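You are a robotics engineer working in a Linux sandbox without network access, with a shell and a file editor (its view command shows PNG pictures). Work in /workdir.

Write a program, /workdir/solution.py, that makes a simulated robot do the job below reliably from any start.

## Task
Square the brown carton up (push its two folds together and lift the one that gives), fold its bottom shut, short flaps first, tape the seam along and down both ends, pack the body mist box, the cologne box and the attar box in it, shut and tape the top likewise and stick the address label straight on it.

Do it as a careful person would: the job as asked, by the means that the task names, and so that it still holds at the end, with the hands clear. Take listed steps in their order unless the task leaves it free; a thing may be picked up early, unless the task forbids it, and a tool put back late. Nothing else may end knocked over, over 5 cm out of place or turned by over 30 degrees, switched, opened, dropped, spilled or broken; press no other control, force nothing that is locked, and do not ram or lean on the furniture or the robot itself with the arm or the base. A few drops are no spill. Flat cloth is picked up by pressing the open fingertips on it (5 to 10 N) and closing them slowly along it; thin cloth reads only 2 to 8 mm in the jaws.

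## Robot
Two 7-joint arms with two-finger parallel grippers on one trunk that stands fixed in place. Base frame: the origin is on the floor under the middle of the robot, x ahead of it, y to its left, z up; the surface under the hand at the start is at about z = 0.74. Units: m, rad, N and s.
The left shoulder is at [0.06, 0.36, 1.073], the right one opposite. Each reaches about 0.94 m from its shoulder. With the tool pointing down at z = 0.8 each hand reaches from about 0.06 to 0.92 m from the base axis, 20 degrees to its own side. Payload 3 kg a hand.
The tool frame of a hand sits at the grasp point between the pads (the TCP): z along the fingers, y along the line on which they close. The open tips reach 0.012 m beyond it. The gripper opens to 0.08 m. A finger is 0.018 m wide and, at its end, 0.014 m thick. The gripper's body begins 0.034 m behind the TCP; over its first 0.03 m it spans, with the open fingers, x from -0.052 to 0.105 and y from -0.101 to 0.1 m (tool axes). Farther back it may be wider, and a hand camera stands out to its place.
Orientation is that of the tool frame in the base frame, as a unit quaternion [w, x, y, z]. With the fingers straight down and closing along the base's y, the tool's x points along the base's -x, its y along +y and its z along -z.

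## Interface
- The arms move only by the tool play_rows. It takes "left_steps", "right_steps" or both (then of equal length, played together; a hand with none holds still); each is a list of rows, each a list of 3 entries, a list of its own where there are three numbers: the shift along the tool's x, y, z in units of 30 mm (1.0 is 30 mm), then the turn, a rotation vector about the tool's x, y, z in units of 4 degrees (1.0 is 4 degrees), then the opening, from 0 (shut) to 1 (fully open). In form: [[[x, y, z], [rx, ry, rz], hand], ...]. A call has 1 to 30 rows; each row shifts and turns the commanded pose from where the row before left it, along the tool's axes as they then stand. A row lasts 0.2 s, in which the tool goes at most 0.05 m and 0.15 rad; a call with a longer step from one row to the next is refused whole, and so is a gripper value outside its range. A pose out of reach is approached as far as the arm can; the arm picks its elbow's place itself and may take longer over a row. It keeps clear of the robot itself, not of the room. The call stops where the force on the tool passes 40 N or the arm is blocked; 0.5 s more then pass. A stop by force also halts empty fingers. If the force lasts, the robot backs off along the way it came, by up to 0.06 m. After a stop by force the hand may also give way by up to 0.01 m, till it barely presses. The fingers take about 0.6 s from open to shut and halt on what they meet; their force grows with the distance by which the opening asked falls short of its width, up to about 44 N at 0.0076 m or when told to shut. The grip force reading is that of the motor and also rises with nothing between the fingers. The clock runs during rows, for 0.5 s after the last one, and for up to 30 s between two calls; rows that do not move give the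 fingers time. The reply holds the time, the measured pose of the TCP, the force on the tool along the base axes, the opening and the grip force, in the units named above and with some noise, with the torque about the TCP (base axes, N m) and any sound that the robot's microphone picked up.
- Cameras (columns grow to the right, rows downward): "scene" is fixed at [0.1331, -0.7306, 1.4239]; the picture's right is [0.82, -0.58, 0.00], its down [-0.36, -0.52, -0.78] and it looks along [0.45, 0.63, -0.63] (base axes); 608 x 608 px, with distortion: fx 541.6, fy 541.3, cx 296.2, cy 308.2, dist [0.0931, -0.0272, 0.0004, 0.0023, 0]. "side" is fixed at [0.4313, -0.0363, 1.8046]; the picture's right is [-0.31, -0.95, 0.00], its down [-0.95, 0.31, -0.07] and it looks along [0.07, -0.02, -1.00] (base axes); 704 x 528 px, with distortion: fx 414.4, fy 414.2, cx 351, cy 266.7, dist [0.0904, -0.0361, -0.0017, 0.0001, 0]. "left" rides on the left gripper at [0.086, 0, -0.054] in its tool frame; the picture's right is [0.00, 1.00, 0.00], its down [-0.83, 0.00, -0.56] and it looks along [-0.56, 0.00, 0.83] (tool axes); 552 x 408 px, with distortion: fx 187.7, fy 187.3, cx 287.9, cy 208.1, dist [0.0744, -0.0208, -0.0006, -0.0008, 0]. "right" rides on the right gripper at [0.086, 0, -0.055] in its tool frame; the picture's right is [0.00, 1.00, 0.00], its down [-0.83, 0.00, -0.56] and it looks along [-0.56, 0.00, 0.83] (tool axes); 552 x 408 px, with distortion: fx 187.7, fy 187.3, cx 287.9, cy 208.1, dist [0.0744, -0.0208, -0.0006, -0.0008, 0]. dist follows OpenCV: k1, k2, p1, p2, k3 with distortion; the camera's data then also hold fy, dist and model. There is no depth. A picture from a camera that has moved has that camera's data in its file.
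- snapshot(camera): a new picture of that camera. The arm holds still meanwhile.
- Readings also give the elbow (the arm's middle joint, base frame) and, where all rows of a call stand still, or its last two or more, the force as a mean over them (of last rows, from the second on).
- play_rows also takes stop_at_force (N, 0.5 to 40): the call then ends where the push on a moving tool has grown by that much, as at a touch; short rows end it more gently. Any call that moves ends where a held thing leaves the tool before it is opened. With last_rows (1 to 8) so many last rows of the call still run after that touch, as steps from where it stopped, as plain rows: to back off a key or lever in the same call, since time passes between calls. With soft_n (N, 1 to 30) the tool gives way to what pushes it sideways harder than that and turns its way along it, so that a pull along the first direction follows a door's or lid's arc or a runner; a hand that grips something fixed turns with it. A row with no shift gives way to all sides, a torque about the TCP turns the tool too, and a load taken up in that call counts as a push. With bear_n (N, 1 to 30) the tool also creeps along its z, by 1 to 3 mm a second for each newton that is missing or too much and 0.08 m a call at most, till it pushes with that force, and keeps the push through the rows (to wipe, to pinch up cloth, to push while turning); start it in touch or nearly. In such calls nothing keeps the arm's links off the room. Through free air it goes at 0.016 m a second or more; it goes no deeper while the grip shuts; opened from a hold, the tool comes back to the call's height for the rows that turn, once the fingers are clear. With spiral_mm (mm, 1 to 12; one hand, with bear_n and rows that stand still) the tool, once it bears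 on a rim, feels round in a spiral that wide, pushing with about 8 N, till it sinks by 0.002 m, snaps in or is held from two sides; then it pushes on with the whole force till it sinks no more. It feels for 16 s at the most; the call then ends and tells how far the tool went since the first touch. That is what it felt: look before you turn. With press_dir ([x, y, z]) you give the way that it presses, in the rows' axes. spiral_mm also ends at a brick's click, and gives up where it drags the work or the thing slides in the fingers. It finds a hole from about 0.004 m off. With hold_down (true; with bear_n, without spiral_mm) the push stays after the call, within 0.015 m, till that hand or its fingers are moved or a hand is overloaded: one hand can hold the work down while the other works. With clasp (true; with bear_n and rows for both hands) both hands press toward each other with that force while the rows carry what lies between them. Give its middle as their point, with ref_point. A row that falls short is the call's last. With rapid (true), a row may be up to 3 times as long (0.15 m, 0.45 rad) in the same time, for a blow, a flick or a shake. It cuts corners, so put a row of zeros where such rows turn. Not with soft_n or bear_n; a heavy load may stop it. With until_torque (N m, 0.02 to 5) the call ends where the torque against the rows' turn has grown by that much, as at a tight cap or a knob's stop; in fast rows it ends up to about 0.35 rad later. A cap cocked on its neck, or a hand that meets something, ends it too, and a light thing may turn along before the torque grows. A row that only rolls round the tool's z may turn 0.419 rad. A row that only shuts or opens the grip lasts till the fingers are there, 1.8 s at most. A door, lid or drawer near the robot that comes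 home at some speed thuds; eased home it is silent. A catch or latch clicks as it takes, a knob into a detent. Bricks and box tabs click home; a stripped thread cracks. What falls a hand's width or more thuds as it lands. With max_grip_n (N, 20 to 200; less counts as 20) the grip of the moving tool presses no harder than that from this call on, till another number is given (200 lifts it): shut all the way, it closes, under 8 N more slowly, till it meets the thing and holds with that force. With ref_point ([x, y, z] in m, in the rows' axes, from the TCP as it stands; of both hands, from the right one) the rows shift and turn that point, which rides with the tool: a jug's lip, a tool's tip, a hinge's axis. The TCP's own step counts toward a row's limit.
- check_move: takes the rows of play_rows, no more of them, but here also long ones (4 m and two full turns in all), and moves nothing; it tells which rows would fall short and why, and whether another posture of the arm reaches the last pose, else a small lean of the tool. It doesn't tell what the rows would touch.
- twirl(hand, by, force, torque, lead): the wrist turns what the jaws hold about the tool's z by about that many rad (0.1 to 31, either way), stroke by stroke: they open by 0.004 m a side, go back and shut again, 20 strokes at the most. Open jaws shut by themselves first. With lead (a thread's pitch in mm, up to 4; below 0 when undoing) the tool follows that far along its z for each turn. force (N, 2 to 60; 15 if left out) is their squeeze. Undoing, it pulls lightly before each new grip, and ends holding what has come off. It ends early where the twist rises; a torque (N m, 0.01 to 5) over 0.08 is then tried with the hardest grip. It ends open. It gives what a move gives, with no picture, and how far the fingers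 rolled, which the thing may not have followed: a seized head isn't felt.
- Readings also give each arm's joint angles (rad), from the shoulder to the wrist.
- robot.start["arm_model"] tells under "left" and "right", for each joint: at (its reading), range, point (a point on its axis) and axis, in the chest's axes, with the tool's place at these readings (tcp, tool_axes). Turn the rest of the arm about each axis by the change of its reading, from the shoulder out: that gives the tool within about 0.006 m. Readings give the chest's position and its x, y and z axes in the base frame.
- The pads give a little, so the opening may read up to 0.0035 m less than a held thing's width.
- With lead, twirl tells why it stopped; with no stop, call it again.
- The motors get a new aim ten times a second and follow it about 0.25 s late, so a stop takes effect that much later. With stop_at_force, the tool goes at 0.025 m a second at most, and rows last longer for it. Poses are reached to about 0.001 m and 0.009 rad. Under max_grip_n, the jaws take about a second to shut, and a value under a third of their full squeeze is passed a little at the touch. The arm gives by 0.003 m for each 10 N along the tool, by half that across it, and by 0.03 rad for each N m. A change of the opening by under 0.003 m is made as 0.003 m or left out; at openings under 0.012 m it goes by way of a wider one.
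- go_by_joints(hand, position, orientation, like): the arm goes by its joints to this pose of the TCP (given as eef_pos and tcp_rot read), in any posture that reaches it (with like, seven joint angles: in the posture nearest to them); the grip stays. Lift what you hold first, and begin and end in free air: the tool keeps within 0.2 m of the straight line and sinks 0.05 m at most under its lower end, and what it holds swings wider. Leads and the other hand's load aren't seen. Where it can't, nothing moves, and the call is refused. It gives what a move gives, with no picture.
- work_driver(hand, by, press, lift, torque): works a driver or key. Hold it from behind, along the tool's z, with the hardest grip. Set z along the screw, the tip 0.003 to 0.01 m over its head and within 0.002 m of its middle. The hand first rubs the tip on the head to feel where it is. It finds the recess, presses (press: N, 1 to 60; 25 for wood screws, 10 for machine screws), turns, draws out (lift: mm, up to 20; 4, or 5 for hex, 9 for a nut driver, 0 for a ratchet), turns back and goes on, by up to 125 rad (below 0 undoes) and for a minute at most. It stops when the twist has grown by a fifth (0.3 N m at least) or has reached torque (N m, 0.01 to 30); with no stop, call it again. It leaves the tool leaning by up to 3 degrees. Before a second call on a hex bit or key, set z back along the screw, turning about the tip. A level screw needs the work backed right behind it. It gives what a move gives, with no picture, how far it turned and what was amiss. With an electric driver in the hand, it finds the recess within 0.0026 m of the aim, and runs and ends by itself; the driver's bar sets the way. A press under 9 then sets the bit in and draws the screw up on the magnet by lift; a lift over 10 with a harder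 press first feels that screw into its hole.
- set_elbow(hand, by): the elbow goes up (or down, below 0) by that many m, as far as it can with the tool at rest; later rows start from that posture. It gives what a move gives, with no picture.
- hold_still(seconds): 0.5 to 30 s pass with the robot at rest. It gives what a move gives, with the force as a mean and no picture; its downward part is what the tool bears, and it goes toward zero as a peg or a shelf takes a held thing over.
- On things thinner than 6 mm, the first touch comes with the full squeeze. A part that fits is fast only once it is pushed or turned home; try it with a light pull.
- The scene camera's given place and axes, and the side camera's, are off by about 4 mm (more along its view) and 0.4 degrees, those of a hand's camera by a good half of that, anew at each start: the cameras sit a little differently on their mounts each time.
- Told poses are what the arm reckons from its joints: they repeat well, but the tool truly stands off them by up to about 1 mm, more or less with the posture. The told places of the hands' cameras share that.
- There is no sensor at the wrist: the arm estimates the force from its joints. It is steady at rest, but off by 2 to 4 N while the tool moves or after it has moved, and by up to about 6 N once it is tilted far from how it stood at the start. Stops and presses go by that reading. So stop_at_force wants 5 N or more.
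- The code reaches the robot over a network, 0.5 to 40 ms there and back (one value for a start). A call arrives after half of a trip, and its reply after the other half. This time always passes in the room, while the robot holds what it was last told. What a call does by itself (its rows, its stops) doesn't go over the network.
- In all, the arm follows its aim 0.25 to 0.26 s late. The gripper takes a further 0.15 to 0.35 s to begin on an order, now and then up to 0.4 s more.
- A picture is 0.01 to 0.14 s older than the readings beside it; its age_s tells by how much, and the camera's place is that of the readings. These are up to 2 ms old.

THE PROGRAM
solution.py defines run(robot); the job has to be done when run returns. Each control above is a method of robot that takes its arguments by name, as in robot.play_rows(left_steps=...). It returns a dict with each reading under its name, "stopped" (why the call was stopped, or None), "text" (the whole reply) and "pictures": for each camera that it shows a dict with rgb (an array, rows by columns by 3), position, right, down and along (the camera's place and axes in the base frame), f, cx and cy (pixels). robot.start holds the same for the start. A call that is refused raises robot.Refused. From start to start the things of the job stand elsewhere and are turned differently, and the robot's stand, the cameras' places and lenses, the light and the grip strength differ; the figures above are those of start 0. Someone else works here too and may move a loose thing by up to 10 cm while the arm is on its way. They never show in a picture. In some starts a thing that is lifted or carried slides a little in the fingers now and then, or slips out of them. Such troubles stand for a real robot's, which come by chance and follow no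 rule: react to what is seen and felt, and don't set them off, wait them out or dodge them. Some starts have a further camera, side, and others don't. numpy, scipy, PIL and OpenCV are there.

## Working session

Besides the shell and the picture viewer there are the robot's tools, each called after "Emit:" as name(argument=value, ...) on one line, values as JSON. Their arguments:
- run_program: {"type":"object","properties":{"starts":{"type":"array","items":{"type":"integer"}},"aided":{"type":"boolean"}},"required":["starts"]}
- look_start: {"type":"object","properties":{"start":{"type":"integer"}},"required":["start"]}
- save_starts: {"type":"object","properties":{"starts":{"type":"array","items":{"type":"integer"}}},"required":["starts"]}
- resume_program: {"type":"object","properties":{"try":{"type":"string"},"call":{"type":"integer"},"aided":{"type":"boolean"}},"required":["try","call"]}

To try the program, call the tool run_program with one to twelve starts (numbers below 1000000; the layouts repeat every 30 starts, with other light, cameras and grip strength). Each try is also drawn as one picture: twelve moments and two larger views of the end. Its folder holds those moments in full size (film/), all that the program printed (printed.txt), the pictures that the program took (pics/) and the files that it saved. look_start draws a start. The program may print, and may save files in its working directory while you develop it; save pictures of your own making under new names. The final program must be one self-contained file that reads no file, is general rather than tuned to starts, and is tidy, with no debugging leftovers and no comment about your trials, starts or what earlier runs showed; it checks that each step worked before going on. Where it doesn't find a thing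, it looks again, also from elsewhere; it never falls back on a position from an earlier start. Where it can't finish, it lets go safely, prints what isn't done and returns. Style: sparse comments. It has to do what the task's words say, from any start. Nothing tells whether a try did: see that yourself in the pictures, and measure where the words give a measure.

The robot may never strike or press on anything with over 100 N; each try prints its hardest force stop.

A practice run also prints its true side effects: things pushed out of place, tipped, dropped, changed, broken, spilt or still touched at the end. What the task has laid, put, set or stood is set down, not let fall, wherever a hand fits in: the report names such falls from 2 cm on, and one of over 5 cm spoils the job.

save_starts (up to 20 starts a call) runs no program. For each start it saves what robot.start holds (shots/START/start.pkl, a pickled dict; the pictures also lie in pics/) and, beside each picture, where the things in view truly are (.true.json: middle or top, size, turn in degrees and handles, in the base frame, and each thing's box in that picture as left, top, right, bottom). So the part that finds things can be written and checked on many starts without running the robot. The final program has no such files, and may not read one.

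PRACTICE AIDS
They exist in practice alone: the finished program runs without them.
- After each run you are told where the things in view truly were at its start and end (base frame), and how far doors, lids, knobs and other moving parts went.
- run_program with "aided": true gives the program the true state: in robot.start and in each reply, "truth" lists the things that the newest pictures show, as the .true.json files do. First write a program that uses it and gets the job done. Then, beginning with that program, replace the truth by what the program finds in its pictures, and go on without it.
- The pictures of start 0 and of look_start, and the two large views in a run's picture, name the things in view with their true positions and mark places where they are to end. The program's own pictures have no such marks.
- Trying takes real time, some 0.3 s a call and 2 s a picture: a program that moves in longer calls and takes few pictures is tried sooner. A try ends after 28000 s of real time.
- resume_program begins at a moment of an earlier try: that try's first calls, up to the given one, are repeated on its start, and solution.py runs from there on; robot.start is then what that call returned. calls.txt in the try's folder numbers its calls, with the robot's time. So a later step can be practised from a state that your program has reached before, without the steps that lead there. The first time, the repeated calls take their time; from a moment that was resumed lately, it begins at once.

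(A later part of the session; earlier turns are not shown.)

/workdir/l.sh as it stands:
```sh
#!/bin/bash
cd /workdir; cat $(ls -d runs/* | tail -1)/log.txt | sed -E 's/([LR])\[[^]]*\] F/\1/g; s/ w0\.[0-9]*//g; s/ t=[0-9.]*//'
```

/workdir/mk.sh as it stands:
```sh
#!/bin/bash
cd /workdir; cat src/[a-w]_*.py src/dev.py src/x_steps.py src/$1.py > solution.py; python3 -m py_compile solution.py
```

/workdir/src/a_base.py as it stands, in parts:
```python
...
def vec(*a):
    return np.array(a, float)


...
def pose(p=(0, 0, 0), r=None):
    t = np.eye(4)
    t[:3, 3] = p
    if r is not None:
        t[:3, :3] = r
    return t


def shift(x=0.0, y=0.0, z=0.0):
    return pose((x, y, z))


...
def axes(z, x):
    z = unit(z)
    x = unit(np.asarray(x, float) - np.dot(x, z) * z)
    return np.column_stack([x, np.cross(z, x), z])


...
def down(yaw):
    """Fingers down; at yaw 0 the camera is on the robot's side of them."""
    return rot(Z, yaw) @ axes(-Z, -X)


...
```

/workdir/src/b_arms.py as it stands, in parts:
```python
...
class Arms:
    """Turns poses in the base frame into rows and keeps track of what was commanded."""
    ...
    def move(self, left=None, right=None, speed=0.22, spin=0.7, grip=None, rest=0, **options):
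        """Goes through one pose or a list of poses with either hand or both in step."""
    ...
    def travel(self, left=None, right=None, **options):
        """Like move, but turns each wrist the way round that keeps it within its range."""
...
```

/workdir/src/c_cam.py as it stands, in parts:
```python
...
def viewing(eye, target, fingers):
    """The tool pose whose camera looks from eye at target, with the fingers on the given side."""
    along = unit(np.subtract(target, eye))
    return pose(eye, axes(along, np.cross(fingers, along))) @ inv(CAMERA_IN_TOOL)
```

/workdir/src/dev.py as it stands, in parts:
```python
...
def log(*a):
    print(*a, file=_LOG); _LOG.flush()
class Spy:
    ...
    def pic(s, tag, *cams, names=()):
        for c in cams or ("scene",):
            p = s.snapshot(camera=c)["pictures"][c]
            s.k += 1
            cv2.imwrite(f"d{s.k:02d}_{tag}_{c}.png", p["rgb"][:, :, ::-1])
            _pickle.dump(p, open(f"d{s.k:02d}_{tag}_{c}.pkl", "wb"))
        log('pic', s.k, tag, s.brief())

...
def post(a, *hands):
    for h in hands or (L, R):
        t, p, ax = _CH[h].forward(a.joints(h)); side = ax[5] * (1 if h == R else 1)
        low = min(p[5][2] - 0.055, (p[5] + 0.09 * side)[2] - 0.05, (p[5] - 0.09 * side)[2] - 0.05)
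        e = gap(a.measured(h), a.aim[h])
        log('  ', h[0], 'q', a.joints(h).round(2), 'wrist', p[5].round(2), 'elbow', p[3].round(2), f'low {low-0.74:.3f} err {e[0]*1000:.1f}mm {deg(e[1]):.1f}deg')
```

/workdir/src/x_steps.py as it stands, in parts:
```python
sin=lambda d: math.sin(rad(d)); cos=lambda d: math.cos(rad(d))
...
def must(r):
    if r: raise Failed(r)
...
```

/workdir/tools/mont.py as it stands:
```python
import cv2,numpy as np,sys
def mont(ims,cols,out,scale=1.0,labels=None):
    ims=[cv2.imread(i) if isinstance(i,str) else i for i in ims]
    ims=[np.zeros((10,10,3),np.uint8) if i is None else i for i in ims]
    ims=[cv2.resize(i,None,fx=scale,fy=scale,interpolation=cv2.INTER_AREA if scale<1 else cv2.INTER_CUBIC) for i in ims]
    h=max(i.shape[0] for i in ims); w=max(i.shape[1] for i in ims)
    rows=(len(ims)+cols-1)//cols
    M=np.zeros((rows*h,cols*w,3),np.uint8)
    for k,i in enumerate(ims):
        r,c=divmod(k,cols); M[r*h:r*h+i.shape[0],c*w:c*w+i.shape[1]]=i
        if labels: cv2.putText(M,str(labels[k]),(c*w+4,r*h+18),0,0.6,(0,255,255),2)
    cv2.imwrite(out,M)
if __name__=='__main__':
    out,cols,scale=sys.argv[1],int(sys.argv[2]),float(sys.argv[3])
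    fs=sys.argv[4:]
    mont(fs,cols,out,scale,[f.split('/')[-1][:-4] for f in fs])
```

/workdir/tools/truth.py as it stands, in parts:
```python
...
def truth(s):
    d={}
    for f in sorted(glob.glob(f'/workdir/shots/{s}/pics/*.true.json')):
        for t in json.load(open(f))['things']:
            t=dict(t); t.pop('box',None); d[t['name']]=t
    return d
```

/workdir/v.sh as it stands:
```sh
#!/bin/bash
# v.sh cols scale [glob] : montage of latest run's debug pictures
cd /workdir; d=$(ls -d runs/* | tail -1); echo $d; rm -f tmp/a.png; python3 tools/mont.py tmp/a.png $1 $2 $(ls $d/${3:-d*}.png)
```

```bash
cd /workdir; ./l.sh && ./v.sh 3 0.8
```

```text
   l q [ 0.01 -0.35  0.01  2.37  0.    1.12 -0.5 ] wrist [0.41 0.35 1.31] elbow [0.03 0.36 1.4 ] low 0.511 err 0.0mm 0.0deg
   r q [-0.03 -0.59  0.18  2.6   0.11  1.12  0.07] wrist [ 0.33 -0.31  1.29] elbow [-0.05 -0.34  1.38] low 0.492 err 0.0mm 0.0deg
#3 L[-1.0,-0.4,0.3] 
#4 L[-0.9,-1.0,1.7] 
#5 L[-0.8,-1.8,2.1] | lb=92 rb=92
#6 R[1.2,0.6,-0.2] | rb=91
#7 R[0.5,-0.2,1.2] 
   l q [ 0.34 -0.    0.59  2.51  0.01  0.63  0.26] wrist [0.29 0.06 1.13] elbow [0.11 0.29 1.39] low 0.333 err 2.9mm 0.2deg
   r q [ 0.42  0.1  -0.03  2.23  0.6   1.24 -2.42] wrist [ 0.48 -0.19  1.17] elbow [ 0.17 -0.32  1.38] low 0.348 err 0.4mm 0.3deg
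#8 R[0.3,1.2,0.9] 
#9 R[0.9,-0.6,0.9] | bb=5 lb=94 rb=94 carton=[0.308,0.017,0.861]y-128t88 bt=1
#10 R[2.1,-0.7,0.7] | lb=99 rb=98 carton=[0.301,0.023,0.861]y-128t84 ft=1 rw=88
#11 R[4.2,0.1,1.4] | bb=4 lb=104 rb=103 carton=[0.293,0.028,0.86]y-128t80 ft=2
#12 R[6.1,-2.7,2.7] | bb=1 fb=4 lb=105 rb=104 carton=[0.288,0.032,0.858]y-128t80 ft=6
#13 R[5.6,-3.3,0.6] | bb=-3 fb=6 carton=[0.286,0.034,0.857]y-128t79 ft=8
pic 1 A 
#15 L[-1.2,0.1,-0.2] | bb=-1 fb=1 lb=80 rb=82 carton=[0.268,0.048,0.861]y-127t90 ft=2 rw=87
#16 R[1.1,1.5,0.8] 
#17 L[0.1,0.7,0.8] | fb=0 lb=78 carton=[0.267,0.048,0.861]y-127t90
   l q [ 0.54 -0.48  0.64  3.    0.4   0.08  0.12] wrist [0.15 0.16 1.11] elbow [-0.04  0.36  1.38] low 0.314 err 2.5mm 0.4deg
   r q [ 0.48  0.09  0.05  2.37  0.7   1.08 -2.41] wrist [ 0.42 -0.15  1.13] elbow [ 0.16 -0.3   1.38] low 0.307 err 0.4mm 0.3deg
#18 L[-1.6,0.9,-0.1] 
#19 L[-0.8,0.7,-0.3] 
#20 L[-1.1,1.1,0.3] 
#21 L[-0.9,0.8,0.9] 
#22 L[-1.2,1.0,0.7] 
#23 L[-1.6,1.1,2.2] | fb=2 carton=[0.27,0.046,0.861]y-127t90 ft=0 rw=88
#24 L[-0.9,2.8,3.6] | bb=-0 fb=7 lb=82 carton=[0.271,0.046,0.861]y-128t90 bt=2 ft=-0
#25 L[-1.1,1.2,4.9] R[0.0,0.9,0.2] | lb=84 rb=83
#26 L[-0.7,1.3,6.3] R[1.5,0.5,0.6] | fb=8 lb=85 rb=85 carton=[0.271,0.045,0.861]y-128t90
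#27 L[-1.6,1.9,8.4] R[1.1,-0.1,0.6] | fb=9 lb=87 rb=87 carton=[0.271,0.046,0.861]y-128t90
#28 L[-2.0,1.3,8.4] R[0.6,0.8,1.4] | fb=10 lb=89 rb=89
pic 2 long 
   l q [-0.35 -0.17  1.35  2.81  0.09 -0.12  0.28] wrist [0.22 0.12 1.06] elbow [0.05 0.27 1.39] low 0.262 err 2.8mm 0.5deg
   r q [ 0.48  0.11  0.05  2.37  0.71  1.06 -2.42] wrist [ 0.42 -0.15  1.13] elbow [ 0.16 -0.3   1.38] low 0.302 err 1.1mm 0.3deg
#30 L[-2.0,1.2,8.4] R[0.6,0.8,1.5] 
#31 L[-0.5,-0.1,-0.8] R[0.7,1.0,0.0] | bb=0 fb=1 lb=78 rb=82 carton=[0.27,0.046,0.861]y-128t90 bt=1
#32 R[-0.3,0.3,0.3] 

pic 4 rest 
#37 R[-0.8,0.8,-0.3] 
#38 R[-0.5,0.4,0.6] 
#39 R[-1.4,0.3,1.0] 
#40 R[-0.8,0.3,-4.1] | gun=[0.492,-0.499,0.789]y-2t0
#41 R[0.6,-0.7,-4.6] | gun=[0.492,-0.498,0.919]y-2t0
pic 6 up 
#44 L[-0.7,0.9,-0.9] R[0.6,-0.7,-4.5] 
79.53105425834656
runs/019_start12
```

View /workdir/tmp/a.png

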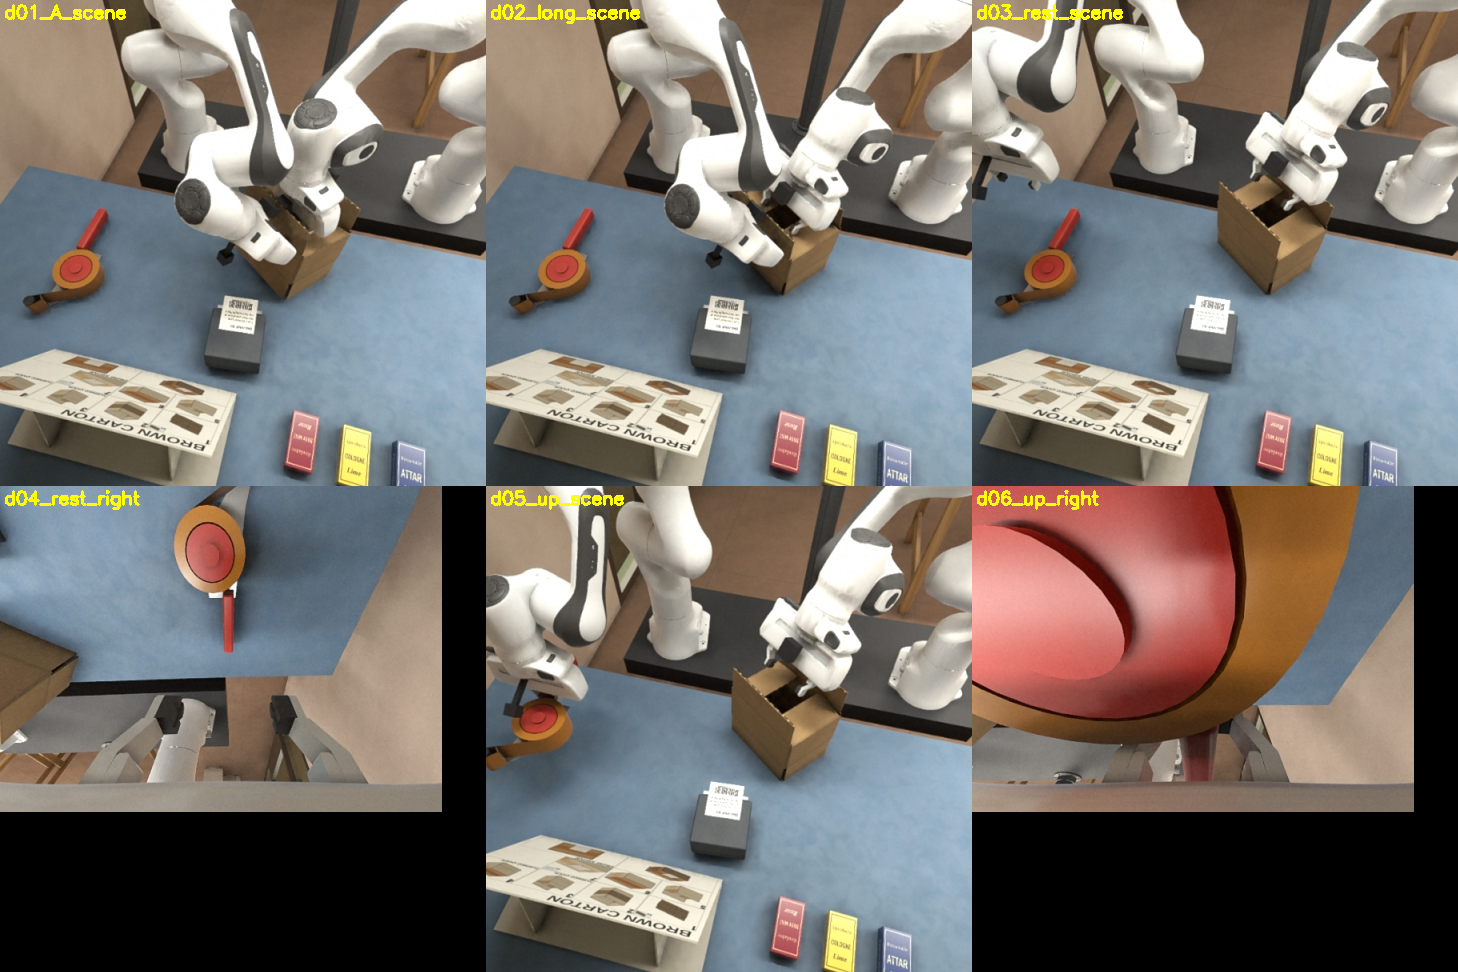

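```bash
cd /workdir
cat >> src/x_steps.py <<'E'
ROLLER=vec(0.1415,-0.0505,0.029); GRASP=pose((-0.04,-0.0175,0.029),down(180))
def gunpose(c,s,ga):
    s=np.asarray(s,float); return pose(c,axes(np.cross(Z,s),s*cos(ga)+Z*sin(ga)))@pose(-ROLLER)@GRASP
E
cat > src/x1.py <<'E'
def run(robot):
    robot=Spy(robot); a=Arms(robot); robot.snapshot(camera='scene')
    g=lambda x,z,ga: gunpose((x,-0.22,0.752+z),-X,ga)
    must(a.move(shift(z=0.08)@a.aim[L],shift(z=0.08)@a.aim[R]))
    must(a.travel(None,g(0.58,0.06,-130))); post(a,R)
    V=viewing((0.55,-0.05,0.89),(0.54,-0.22,0.76),Z)
    must(a.travel(shift(z=0.2)@V)); must(a.move(V,speed=0.1))
    must(a.move(None,g(0.58,0.015,-130),speed=0.05,rest=2)); robot.pic('above','left')
    for z in (0.004,0.002,0,-0.002,-0.004,-0.006): a.move(None,g(0.58,z,-130),speed=0.02,rest=2)
    robot.pic('on','left')
    for x in (0.57,0.55,0.52,0.49): a.move(None,g(x,-0.006,-130),speed=0.03,rest=2)
    robot.pic('drawn','left'); log([n for n in robot.truth if 'tape' in n]); log(robot.truth['red tape gun'])
    for ga in (-110,-90,-75,-65,-55):
        a.move(None,g(0.49,-0.003,ga),spin=0.2,rest=2)
        if ga in (-90,-55): robot.pic('tilt','left')
    for x,z in ((0.485,0.0),(0.48,0.005),(0.47,0.02)): a.move(None,g(x,z,-55),speed=0.02,rest=2)
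    robot.pic('off','left'); post(a,R)
E
./mk.sh x1; tail -1 runs/019_start12/calls.txt
```

```text
85 167.5 s hold_still
```

Emit:
resume_program(try="019_start12", call=85, aided=true)

```text
start 12: the program ran to its end; ended at 210 s after 30 calls; force stops 0; side effects: none; picture: runs/020_start12/film.png
truly, at the start (base frame, m): brown carton middle [0.358, -0.123, 0.742], turned -92.0 degrees; body mist box middle [0.31, 0.092, 0.758], turned -124.0 degrees; brown carton inside top [0.313, -0.121, 0.813], turned -92.0 degrees; cologne box middle [0.472, 0.125, 0.758], turned -6.0 degrees; attar box middle [0.6, 0.212, 0.758], turned 97.0 degrees; address label middle [0.556, -0.081, 0.815], turned -84.0 degrees; carton leaflet middle [0.803, -0.255, 0.873], turned -89.0 degrees; brown carton back top flap middle [0.438, -0.266, 0.751], turned to 0.0 degrees (shut 90.0, open 0.0); red tape gun middle [0.492, -0.5, 0.769], turned -6.0 degrees; label feeder middle [0.599, -0.076, 0.777], turned -84.0 degrees; brown carton back wall middle [0.352, -0.262, 0.751], turned to 178.0 degrees (shut 90.0, open 0.0); brown carton front top flap middle [0.444, -0.126, 0.742], turned to 0.0 degrees (shut 90.0, open 0.0); brown carton left top flap middle [0.441, -0.096, 0.748], turned to 0.0 degrees (shut 90.0, open 0.0); brown carton left wall middle [0.359, -0.092, 0.748], turned to 2.0 degrees (shut 90.0, open 0.0); brown carton back bottom flap middle [0.266, -0.259, 0.751], turned to 0.0 degrees (shut 90.0, open 0.0)
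truly, at the end (base frame, m): brown carton middle [0.27, 0.046, 0.861], turned -128.0 degrees; body mist box middle [0.76, 0.1, 0.758], turned -90.0 degrees; brown carton inside top [0.327, 0.002, 0.906], turned -128.0 degrees; cologne box middle [0.76, 0.199, 0.758], turned 90.0 degrees; attar box middle [0.76, 0.3, 0.758], turned 90.0 degrees; address label middle [0.556, -0.081, 0.815], turned -84.0 degrees; label feeder middle [0.599, -0.076, 0.777], turned -84.0 degrees; brown carton back wall middle [0.381, -0.046, 0.861], turned to 92.0 degrees (shut 90.0, open 0.0); brown carton back bottom flap middle [0.381, -0.046, 0.948], turned to 0.1 degrees (shut 90.0, open 0.0); carton leaflet middle [0.803, -0.255, 0.873], turned -89.0 degrees; brown carton back top flap middle [0.38, -0.045, 0.775], turned to 0.6 degrees (shut 90.0, open 0.0); brown carton left bottom flap middle [0.366, 0.054, 0.916], turned to 78.1 degrees (shut 90.0, open 0.0); brown carton left wall middle [0.388, 0.081, 0.861], turned to 88.0 degrees (shut 90.0, open 0.0); brown carton right bottom flap middle [0.285, -0.053, 0.913], turned to 81.6 degrees (shut 90.0, open 0.0); brown carton right wall middle [0.263, -0.08, 0.861], turned to 88.0 degrees (shut 90.0, open 0.0); brown carton left top flap middle [0.388, 0.081, 0.779], turned to 0.0 degrees (shut 90.0, open 0.0)
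truly, parts that move: brown carton back top flap turns from 90 (shut) to 0 (open) degrees: 0 at the start, 0 to 1.8 on the way, 0.6 at the end; brown carton back wall turns from 90 (shut) to 0 (open) degrees: 178 at the start, 90.6 to 178 on the way, 92 at the end; brown carton front top flap turns from 90 (shut) to 0 (open) degrees: 0 at the start, -0.5 to 7.8 on the way, -0.3 at the end; brown carton left top flap turns from 90 (shut) to 0 (open) degrees: 0 at the start, 0 to 0 on the way, 0 at the end; brown carton left wall turns from 90 (shut) to 0 (open) degrees: 2 at the start, 2 to 89.4 on the way, 88 at the end; brown carton back bottom flap turns from 90 (shut) to 0 (open) degrees: 0 at the start, -2.7 to 4.8 on the way, 0.1 at the end; brown carton right bottom flap turns from 90 (shut) to 0 (open) degrees: 81.6 at the start, 81.5 to 103.9 on the way, 81.6 at the end; brown carton left bottom flap turns from 90 (shut) to 0 (open) degrees: 78.1 at the start, 78.1 to 104.8 on the way, 78.1 at the end
```

```bash
cd /workdir; ./l.sh && ./v.sh 3 1
```

```text
#2 L[-0.7,0.7,-0.3] R[-0.3,0.2,0.7] heard: thud | gun=[0.494,-0.597,0.769]y-29t0
#3 R[-0.6,-0.5,-0.6] 
   r q [-0.23  0.24  0.06  2.45  1.41  1.63 -3.39] wrist [ 0.45 -0.43  1.05] elbow [ 0.21 -0.39  1.36] low 0.223 err 0.2mm 0.3deg
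#4 L[-1.5,-0.2,-0.4] 
#5 L[-1.8,0.4,-0.3] 
#6 R[-1.1,0.4,1.2] 
pic 1 above 
#8 R[-1.2,0.3,0.9] 
#9 R[-1.3,0.5,0.7] 
#10 R[-2.0,1.1,0.6] 
#11 R[-1.1,0.8,0.0] 
#12 R[-0.6,0.3,-0.1] 
#13 R[-0.7,0.4,0.8] 
pic 2 on 
#15 R[-0.5,1.8,-0.7] 
#16 R[-1.4,1.9,-0.9] 
#17 R[-0.8,0.0,-0.4] 
#18 R[-0.3,-0.3,-1.0] 
pic 3 drawn 
['red tape gun']
{'name': 'red tape gun', 'centre': [0.494, -0.597, 0.769], 'size': [0.307, 0.125, 0.058], 'yaw': -29.0, 'tilt': 0, 'foot_top_z': [0.74, 0.798], 'handles': [[0.404, -0.567, 0.769]]}
#20 R[-1.2,0.7,-0.3] 
#21 R[-2.3,0.6,-1.4] 
pic 4 tilt 
#23 R[-1.4,1.0,-0.3] 
#24 R[-0.9,1.4,0.1] 
#25 R[-1.4,0.3,-0.4] 
pic 5 tilt 
#27 R[-1.7,0.8,0.1] 
#28 R[-0.9,-0.2,-1.6] 
#29 R[-0.8,-0.4,-0.5] 
pic 6 off 
   r q [-0.19  0.62  0.07  2.03  1.43  1.6  -2.05] wrist [ 0.56 -0.43  0.98] elbow [ 0.31 -0.4   1.28] low 0.148 err 1.2mm 0.1deg
runs/020_start12
```

View /workdir/tmp/a.png

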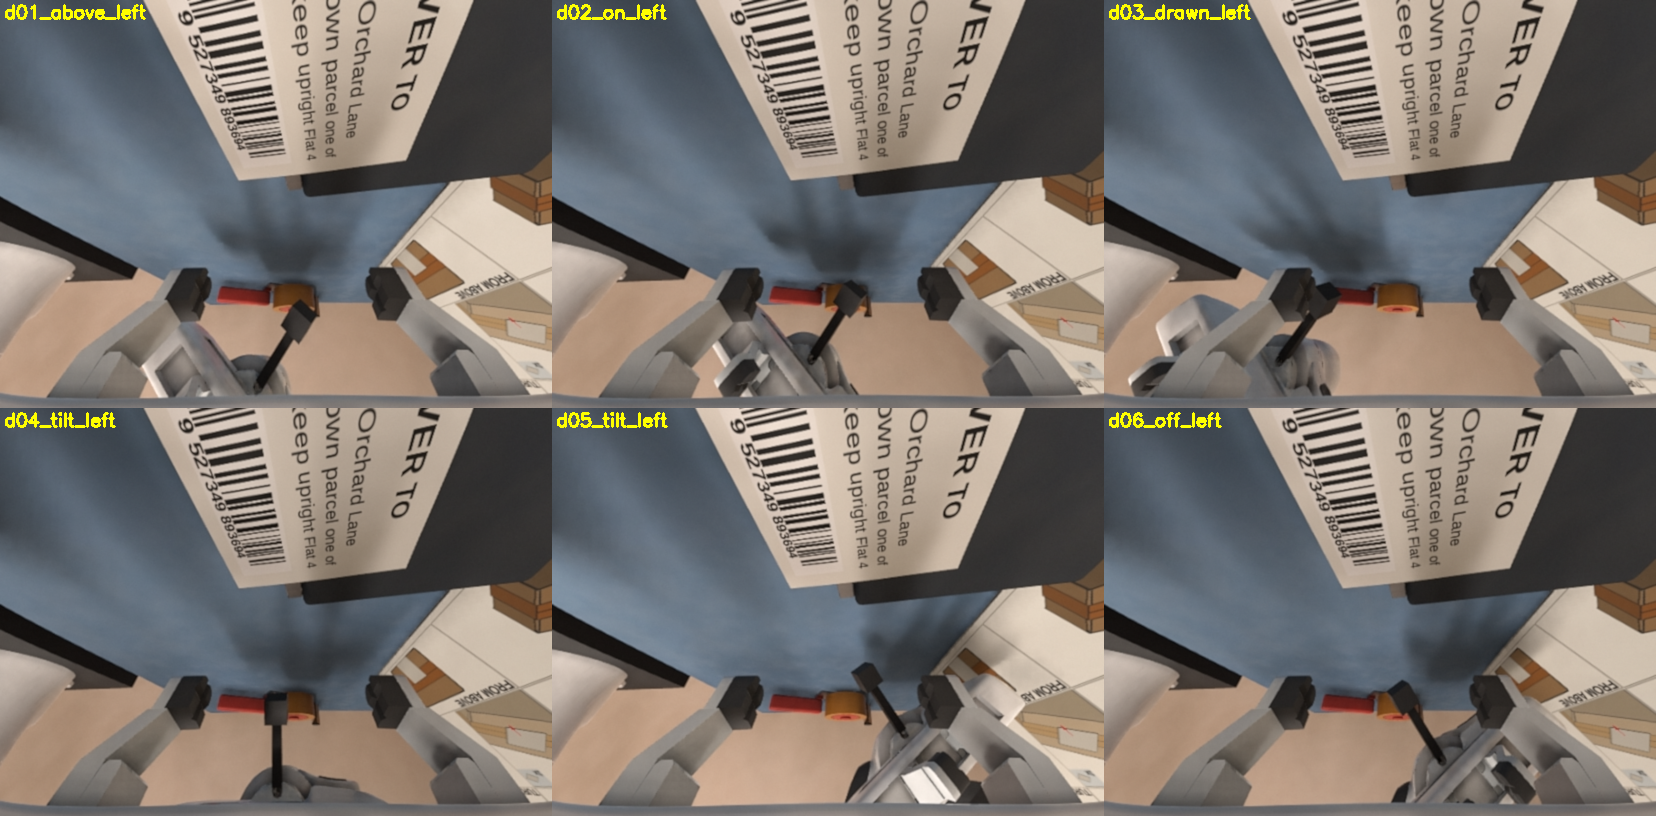

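```bash
cd /workdir && cat >> src/x_steps.py <<'E'
def arms(robot):
    a=Arms(robot)
    for h in (L,R):
        if robot.start[h+'_finger_force']>30: a.opening[h]=0.0
    return a
E
sed -i 's/a=Arms(robot)/a=arms(robot)/; s/viewing((0.55,-0.05,0.89),(0.54,-0.22,0.76),Z)/viewing((0.5,-0.11,0.82),(0.51,-0.2,0.745),Z)/' src/x1.py; ./mk.sh x1
```

```text
(no output)
```

Emit:
resume_program(try="019_start12", call=85, aided=true)

```text
start 12: the program crashed; ended at 175 s after 5 calls; force stops 1, the hardest at 46 N; side effects: wk gun is still touched; picture: runs/021_start12/film.png
truly, at the start (base frame, m): brown carton middle [0.358, -0.123, 0.742], turned -92.0 degrees; body mist box middle [0.31, 0.092, 0.758], turned -124.0 degrees; brown carton inside top [0.313, -0.121, 0.813], turned -92.0 degrees; cologne box middle [0.472, 0.125, 0.758], turned -6.0 degrees; attar box middle [0.6, 0.212, 0.758], turned 97.0 degrees; address label middle [0.556, -0.081, 0.815], turned -84.0 degrees; carton leaflet middle [0.803, -0.255, 0.873], turned -89.0 degrees; brown carton back top flap middle [0.438, -0.266, 0.751], turned to 0.0 degrees (shut 90.0, open 0.0); red tape gun middle [0.492, -0.5, 0.769], turned -6.0 degrees; label feeder middle [0.599, -0.076, 0.777], turned -84.0 degrees; brown carton back wall middle [0.352, -0.262, 0.751], turned to 178.0 degrees (shut 90.0, open 0.0); brown carton front top flap middle [0.444, -0.126, 0.742], turned to 0.0 degrees (shut 90.0, open 0.0); brown carton left top flap middle [0.441, -0.096, 0.748], turned to 0.0 degrees (shut 90.0, open 0.0); brown carton left wall middle [0.359, -0.092, 0.748], turned to 2.0 degrees (shut 90.0, open 0.0); brown carton back bottom flap middle [0.266, -0.259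, 0.751], turned to 0.0 degrees (shut 90.0, open 0.0)
truly, at the end (base frame, m): brown carton middle [0.27, 0.046, 0.861], turned -128.0 degrees; body mist box middle [0.76, 0.1, 0.758], turned -90.0 degrees; brown carton inside top [0.327, 0.002, 0.906], turned -128.0 degrees; cologne box middle [0.76, 0.199, 0.758], turned 90.0 degrees; attar box middle [0.76, 0.3, 0.758], turned 90.0 degrees; address label middle [0.556, -0.081, 0.815], turned -84.0 degrees; red tape gun middle [0.53, -0.234, 0.93], turned 3.0 degrees; brown carton back bottom flap middle [0.381, -0.046, 0.948], turned to 0.1 degrees (shut 90.0, open 0.0); brown carton back wall middle [0.381, -0.046, 0.861], turned to 92.0 degrees (shut 90.0, open 0.0); label feeder middle [0.599, -0.076, 0.777], turned -84.0 degrees; brown carton right bottom flap middle [0.285, -0.053, 0.913], turned to 81.6 degrees (shut 90.0, open 0.0); brown carton back top flap middle [0.38, -0.045, 0.775], turned to 0.6 degrees (shut 90.0, open 0.0); brown carton right wall middle [0.263, -0.08, 0.861], turned to 88.0 degrees (shut 90.0, open 0.0); brown carton left bottom flap middle [0.366, 0.054, 0.916], turned to 78.1 degrees (shut 90.0, open 0.0); carton leaflet middle [0.803, -0.255, 0.873], turned -89.0 degrees; brown carton right top flap middle [0.263, -0.08, 0.779], turned to -0.0 degrees (shut 90.0, open 0.0)
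truly, parts that move: brown carton back top flap turns from 90 (shut) to 0 (open) degrees: 0 at the start, 0 to 0.6 on the way, 0.6 at the end; brown carton back wall turns from 90 (shut) to 0 (open) degrees: 178 at the start, 92 to 178 on the way, 92 at the end; brown carton front top flap turns from 90 (shut) to 0 (open) degrees: 0 at the start, -0.3 to 0 on the way, -0.3 at the end; brown carton left top flap turns from 90 (shut) to 0 (open) degrees: 0 at the start, 0 to 0 on the way, 0 at the end; brown carton left wall turns from 90 (shut) to 0 (open) degrees: 2 at the start, 2 to 88 on the way, 88 at the end; brown carton back bottom flap turns from 90 (shut) to 0 (open) degrees: 0 at the start, 0 to 0.1 on the way, 0.1 at the end; brown carton front bottom flap turns from 90 (shut) to 0 (open) degrees: 1.4 at the start, 1.4 to 1.4 on the way, 1.4 at the end; brown carton left bottom flap turns from 90 (shut) to 0 (open) degrees: 78.1 at the start, 78.1 to 78.1 on the way, 78.1 at the end
Traceback (most recent call last):
  File "solution.py", line 429, in run
    must(a.travel(shift(z=0.2)@V)); must(a.move(V,speed=0.1))
                                    ~~~~^^^^^^^^^^^^^^^^^^^^^
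  File "solution.py", line 396, in must
    if r: raise Failed(r)
          ^^^^^^^^^^^^^^^
<run_path>.Failed: stopped in row 4 (right hand): the force on the tool passed its limit at 46 N (the readings are from after the stop) (hand on the other arm); the commanded pose is now the measured one
```

```bash
cd /workdir; ./l.sh && ./v.sh 3 1
```

```text
#2 L[0.1,0.7,0.2] R[-0.1,-0.2,-4.7] | gun=[0.493,-0.498,0.998]y-2t0
#3 R[-1.2,-0.3,-4.8] | gun=[0.526,-0.219,0.955]y0t90
   r q [-0.24  0.24  0.06  2.45  1.41  1.63 -3.4 ] wrist [ 0.45 -0.43  1.05] elbow [ 0.21 -0.39  1.36] low 0.221 err 0.8mm 0.4deg
#4 L[-22.0,23.0,9.9] | gun=[0.532,-0.229,0.952]y7t94
#5 L[-3.7,3.7,5.8] stopped in row 4 (right hand): the force on the tool passed its limit at 46 N (the readings are from after the | gun=[0.53,-0.234,0.93]y3t92
runs/021_start12ls: cannot access 'runs/021_start12/d*.png': No such file or directory
Traceback (most recent call last):
  File "/workdir/tools/mont.py", line 16, in <module>
    mont(fs,cols,out,scale,[f.split('/')[-1][:-4] for f in fs])
    ~~~~^^^^^^^^^^^^^^^^^^^^^^^^^^^^^^^^^^^^^^^^^^^^^^^^^^^^^^^
  File "/workdir/tools/mont.py", line 6, in mont
    h=max(i.shape[0] for i in ims); w=max(i.shape[1] for i in ims)
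ValueError: max() iterable argument is empty
```

View /workdir/tmp/a.png

```text
The path /workdir/tmp/a.png does not exist. Please provide a valid path.
```

```bash
cd /workdir && sed -i 's/viewing((0.5,-0.11,0.82),(0.51,-0.2,0.745),Z)/viewing((0.505,-0.03,0.86),(0.515,-0.22,0.75),Z)/' src/x1.py; ./mk.sh x1
```

```text
(no output)
```

Emit:
resume_program(try="019_start12", call=85, aided=true)

```text
start 12: the program crashed; ended at 178 s after 5 calls; force stops 0; side effects: wk gun is still touched; picture: runs/022_start12/film.png
truly, at the start (base frame, m): brown carton middle [0.358, -0.123, 0.742], turned -92.0 degrees; body mist box middle [0.31, 0.092, 0.758], turned -124.0 degrees; brown carton inside top [0.313, -0.121, 0.813], turned -92.0 degrees; cologne box middle [0.472, 0.125, 0.758], turned -6.0 degrees; attar box middle [0.6, 0.212, 0.758], turned 97.0 degrees; address label middle [0.556, -0.081, 0.815], turned -84.0 degrees; carton leaflet middle [0.803, -0.255, 0.873], turned -89.0 degrees; brown carton back top flap middle [0.438, -0.266, 0.751], turned to 0.0 degrees (shut 90.0, open 0.0); red tape gun middle [0.492, -0.5, 0.769], turned -6.0 degrees; label feeder middle [0.599, -0.076, 0.777], turned -84.0 degrees; brown carton back wall middle [0.352, -0.262, 0.751], turned to 178.0 degrees (shut 90.0, open 0.0); brown carton front top flap middle [0.444, -0.126, 0.742], turned to 0.0 degrees (shut 90.0, open 0.0); brown carton left top flap middle [0.441, -0.096, 0.748], turned to 0.0 degrees (shut 90.0, open 0.0); brown carton left wall middle [0.359, -0.092, 0.748], turned to 2.0 degrees (shut 90.0, open 0.0); brown carton back bottom flap middle [0.266, -0.259, 0.751], turned to 0.0 degrees (shut 90.0, open 0.0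)
truly, at the end (base frame, m): brown carton middle [0.27, 0.047, 0.861], turned -128.0 degrees; body mist box middle [0.76, 0.1, 0.758], turned -90.0 degrees; brown carton inside top [0.326, 0.003, 0.906], turned -128.0 degrees; cologne box middle [0.76, 0.199, 0.758], turned 90.0 degrees; attar box middle [0.76, 0.3, 0.758], turned 90.0 degrees; address label middle [0.556, -0.081, 0.815], turned -84.0 degrees; red tape gun middle [0.526, -0.219, 0.955], turned 0.0 degrees; label feeder middle [0.599, -0.076, 0.777], turned -84.0 degrees; brown carton back wall middle [0.38, -0.045, 0.861], turned to 92.0 degrees (shut 90.0, open 0.0); brown carton back bottom flap middle [0.38, -0.045, 0.948], turned to -0.6 degrees (shut 90.0, open 0.0); brown carton back top flap middle [0.38, -0.045, 0.775], turned to -0.1 degrees (shut 90.0, open 0.0); brown carton left bottom flap middle [0.365, 0.054, 0.916], turned to 78.0 degrees (shut 90.0, open 0.0); brown carton right bottom flap middle [0.285, -0.052, 0.913], turned to 81.5 degrees (shut 90.0, open 0.0); brown carton left wall middle [0.388, 0.081, 0.861], turned to 88.0 degrees (shut 90.0, open 0.0); brown carton right wall middle [0.262, -0.079, 0.861], turned to 88.0 degrees (shut 90.0, open 0.0); brown carton left top flap middle [0.388, 0.081, 0.779], turned to 0.0 degrees (shut 90.0, open 0.0)
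truly, parts that move: brown carton back top flap turns from 90 (shut) to 0 (open) degrees: 0 at the start, -0.1 to 0.6 on the way, -0.1 at the end; brown carton back wall turns from 90 (shut) to 0 (open) degrees: 178 at the start, 92 to 178 on the way, 92 at the end; brown carton front top flap turns from 90 (shut) to 0 (open) degrees: 0 at the start, -0.3 to 0 on the way, -0.3 at the end; brown carton left top flap turns from 90 (shut) to 0 (open) degrees: 0 at the start, 0 to 0 on the way, 0 at the end; brown carton left wall turns from 90 (shut) to 0 (open) degrees: 2 at the start, 2 to 88 on the way, 88 at the end; brown carton back bottom flap turns from 90 (shut) to 0 (open) degrees: 0 at the start, -0.6 to 0.1 on the way, -0.6 at the end; brown carton front bottom flap turns from 90 (shut) to 0 (open) degrees: 1.4 at the start, 1.4 to 1.4 on the way, 1.4 at the end; brown carton left bottom flap turns from 90 (shut) to 0 (open) degrees: 78.1 at the start, 78 to 78.1 on the way, 78 at the end
Traceback (most recent call last):
  File "solution.py", line 429, in run
    must(a.travel(shift(z=0.2)@V)); must(a.move(V,speed=0.1))
                                    ~~~~^^^^^^^^^^^^^^^^^^^^^
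  File "solution.py", line 396, in must
    if r: raise Failed(r)
          ^^^^^^^^^^^^^^^
<run_path>.Failed: stopped in row 10 (left hand): the arm was blocked (hand on something outside); the commanded pose is now the measured one
```

```bash
cd /workdir; ./l.sh && ./v.sh 3 1
```

```text
#2 L[0.1,0.4,0.2] R[0.2,-0.3,-4.6] | gun=[0.493,-0.498,0.999]y-2t0
#3 R[-1.5,0.8,-5.3] | gun=[0.526,-0.219,0.955]y0t90
   r q [-0.24  0.24  0.07  2.45  1.41  1.63 -3.39] wrist [ 0.45 -0.43  1.05] elbow [ 0.21 -0.39  1.36] low 0.223 err 0.5mm 0.0deg
#4 L[-1.8,-0.1,-0.5] 
#5 L[-1.2,0.6,-0.1] the left wrist leant on something, up to 22 N stopped in row 10 (left hand): the arm was blocked (hand on something outside); the commanded pose is now the  | bb=-1 carton=[0.27,0.047,0.861]y-128t90 bt=-0
runs/022_start12ls: cannot access 'runs/022_start12/d*.png': No such file or directory
Traceback (most recent call last):
  File "/workdir/tools/mont.py", line 16, in <module>
    mont(fs,cols,out,scale,[f.split('/')[-1][:-4] for f in fs])
    ~~~~^^^^^^^^^^^^^^^^^^^^^^^^^^^^^^^^^^^^^^^^^^^^^^^^^^^^^^^
  File "/workdir/tools/mont.py", line 6, in mont
    h=max(i.shape[0] for i in ims); w=max(i.shape[1] for i in ims)
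ValueError: max() iterable argument is empty
```

View /workdir/tmp/a.png

```text
The path /workdir/tmp/a.png does not exist. Please provide a valid path.
```

```bash
cd /workdir && sed -i 's/viewing((0.505,-0.03,0.86),(0.515,-0.22,0.75),Z)/viewing((0.55,-0.08,0.87),(0.54,-0.25,0.74),Z)/; s/(x,-0.22,0.752+z)/(x,-0.28,0.752+z)/' src/x1.py; ./mk.sh x1
```

```text
(no output)
```

Emit:
resume_program(try="019_start12", call=85, aided=true)

```text
start 12: the program ran to its end; ended at 210 s after 30 calls; force stops 0; side effects: wk gun is still touched; picture: runs/023_start12/film.png
truly, at the start (base frame, m): brown carton middle [0.358, -0.123, 0.742], turned -92.0 degrees; body mist box middle [0.31, 0.092, 0.758], turned -124.0 degrees; brown carton inside top [0.313, -0.121, 0.813], turned -92.0 degrees; cologne box middle [0.472, 0.125, 0.758], turned -6.0 degrees; attar box middle [0.6, 0.212, 0.758], turned 97.0 degrees; address label middle [0.556, -0.081, 0.815], turned -84.0 degrees; carton leaflet middle [0.803, -0.255, 0.873], turned -89.0 degrees; brown carton back top flap middle [0.438, -0.266, 0.751], turned to 0.0 degrees (shut 90.0, open 0.0); red tape gun middle [0.492, -0.5, 0.769], turned -6.0 degrees; label feeder middle [0.599, -0.076, 0.777], turned -84.0 degrees; brown carton back wall middle [0.352, -0.262, 0.751], turned to 178.0 degrees (shut 90.0, open 0.0); brown carton front top flap middle [0.444, -0.126, 0.742], turned to 0.0 degrees (shut 90.0, open 0.0); brown carton left top flap middle [0.441, -0.096, 0.748], turned to 0.0 degrees (shut 90.0, open 0.0); brown carton left wall middle [0.359, -0.092, 0.748], turned to 2.0 degrees (shut 90.0, open 0.0); brown carton back bottom flap middle [0.266, -0.259, 0.751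], turned to 0.0 degrees (shut 90.0, open 0.0)
truly, at the end (base frame, m): brown carton middle [0.27, 0.046, 0.861], turned -128.0 degrees; body mist box middle [0.76, 0.1, 0.758], turned -90.0 degrees; brown carton inside top [0.327, 0.002, 0.906], turned -128.0 degrees; cologne box middle [0.76, 0.199, 0.758], turned 90.0 degrees; attar box middle [0.76, 0.3, 0.758], turned 90.0 degrees; address label middle [0.556, -0.081, 0.815], turned -84.0 degrees; red tape gun middle [0.594, -0.279, 0.862], turned 180.0 degrees; label feeder middle [0.599, -0.076, 0.777], turned -84.0 degrees; brown carton back wall middle [0.381, -0.046, 0.861], turned to 92.0 degrees (shut 90.0, open 0.0); carton leaflet middle [0.803, -0.255, 0.873], turned -89.0 degrees; brown carton back top flap middle [0.38, -0.045, 0.775], turned to 0.6 degrees (shut 90.0, open 0.0); brown carton back bottom flap middle [0.381, -0.046, 0.948], turned to 0.1 degrees (shut 90.0, open 0.0); brown carton right bottom flap middle [0.285, -0.053, 0.913], turned to 81.6 degrees (shut 90.0, open 0.0); brown carton right wall middle [0.263, -0.08, 0.861], turned to 88.0 degrees (shut 90.0, open 0.0); brown carton left bottom flap middle [0.366, 0.054, 0.916], turned to 78.1 degrees (shut 90.0, open 0.0); brown carton left wall middle [0.388, 0.081, 0.861], turned to 88.0 degrees (shut 90.0, open 0.0)
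truly, parts that move: brown carton back top flap turns from 90 (shut) to 0 (open) degrees: 0 at the start, 0 to 0.6 on the way, 0.6 at the end; brown carton back wall turns from 90 (shut) to 0 (open) degrees: 178 at the start, 92 to 178 on the way, 92 at the end; brown carton front top flap turns from 90 (shut) to 0 (open) degrees: 0 at the start, -0.3 to 0 on the way, -0.3 at the end; brown carton left top flap turns from 90 (shut) to 0 (open) degrees: 0 at the start, 0 to 0 on the way, 0 at the end; brown carton left wall turns from 90 (shut) to 0 (open) degrees: 2 at the start, 2 to 88 on the way, 88 at the end; brown carton back bottom flap turns from 90 (shut) to 0 (open) degrees: 0 at the start, 0 to 0.1 on the way, 0.1 at the end; brown carton front bottom flap turns from 90 (shut) to 0 (open) degrees: 1.4 at the start, 1.4 to 1.4 on the way, 1.4 at the end; brown carton left bottom flap turns from 90 (shut) to 0 (open) degrees: 78.1 at the start, 78.1 to 78.1 on the way, 78.1 at the end
```

```bash
cd /workdir; ./l.sh && ./v.sh 3 1
```

```text
#2 L[0.1,0.7,0.2] R[-0.1,-0.2,-4.7] | gun=[0.493,-0.498,0.998]y-2t0
#3 R[-1.1,0.0,-4.5] | gun=[0.526,-0.279,0.955]y0t90
   r q [-0.32  0.27  0.01  2.4   1.29  1.71 -3.39] wrist [ 0.45 -0.49  1.05] elbow [ 0.21 -0.41  1.36] low 0.222 err 0.5mm 0.2deg
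#4 L[-1.7,-0.5,-1.3] 
#5 L[-1.3,-0.3,0.2] 
#6 R[-0.4,0.3,-3.6] | gun=[0.526,-0.279,0.91]y0t90
pic 1 above 
#8 R[0.0,0.1,-3.5] | gun=[0.526,-0.279,0.899]y0t90
#9 R[-0.6,0.5,-4.2] | gun=[0.526,-0.279,0.897]y0t90
#10 R[-1.6,-0.6,-4.7] | gun=[0.526,-0.279,0.895]y0t90
#11 R[-1.7,0.5,-5.0] | gun=[0.526,-0.279,0.893]y0t90
#12 R[-2.1,0.6,-0.9] | gun=[0.526,-0.279,0.892]y0t90
#13 R[-1.0,0.2,2.9] | gun=[0.527,-0.279,0.892]y0t90
pic 2 on 
#15 R[1.3,1.0,3.2] | gun=[0.516,-0.28,0.891]y0t90
#16 R[0.1,0.2,2.8] | gun=[0.497,-0.279,0.891]y0t90
#17 R[-0.7,0.1,3.2] | gun=[0.467,-0.279,0.891]y0t90
#18 R[0.5,-0.5,3.7] | gun=[0.437,-0.279,0.891]y0t90
pic 3 drawn 
['red tape gun']
{'name': 'red tape gun', 'centre': [0.437, -0.279, 0.891], 'size': [0.307, 0.125, 0.058], 'yaw': 0.0, 'tilt': 90, 'foot_top_z': [0.735, 1.048], 'handles': [[0.362, -0.28, 0.95]]}
#20 R[-1.5,0.8,-5.0] | gun=[0.487,-0.279,0.902]y0t90
#21 R[-1.3,1.1,-6.4] | gun=[0.54,-0.279,0.894]y1t90
pic 4 tilt 
#23 R[-0.8,0.9,-2.4] | gun=[0.575,-0.28,0.876]y-180t90
#24 R[-1.0,0.1,0.7] | gun=[0.596,-0.279,0.859]y180t90
#25 R[-0.6,0.5,1.2] | gun=[0.614,-0.279,0.839]y-180t90
pic 5 tilt 
#27 R[-1.7,1.2,-4.1] | gun=[0.609,-0.279,0.841]y-180t90
#28 R[-1.2,0.6,-4.9] | gun=[0.605,-0.279,0.846]y180t90
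#29 R[-1.1,0.5,-5.0] | gun=[0.594,-0.279,0.862]y180t90
pic 6 off 
   r q [-0.25  0.65 -0.    1.99  1.35  1.69 -2.04] wrist [ 0.56 -0.49  0.98] elbow [ 0.31 -0.42  1.28] low 0.147 err 1.3mm 0.1deg
runs/023_start12
```

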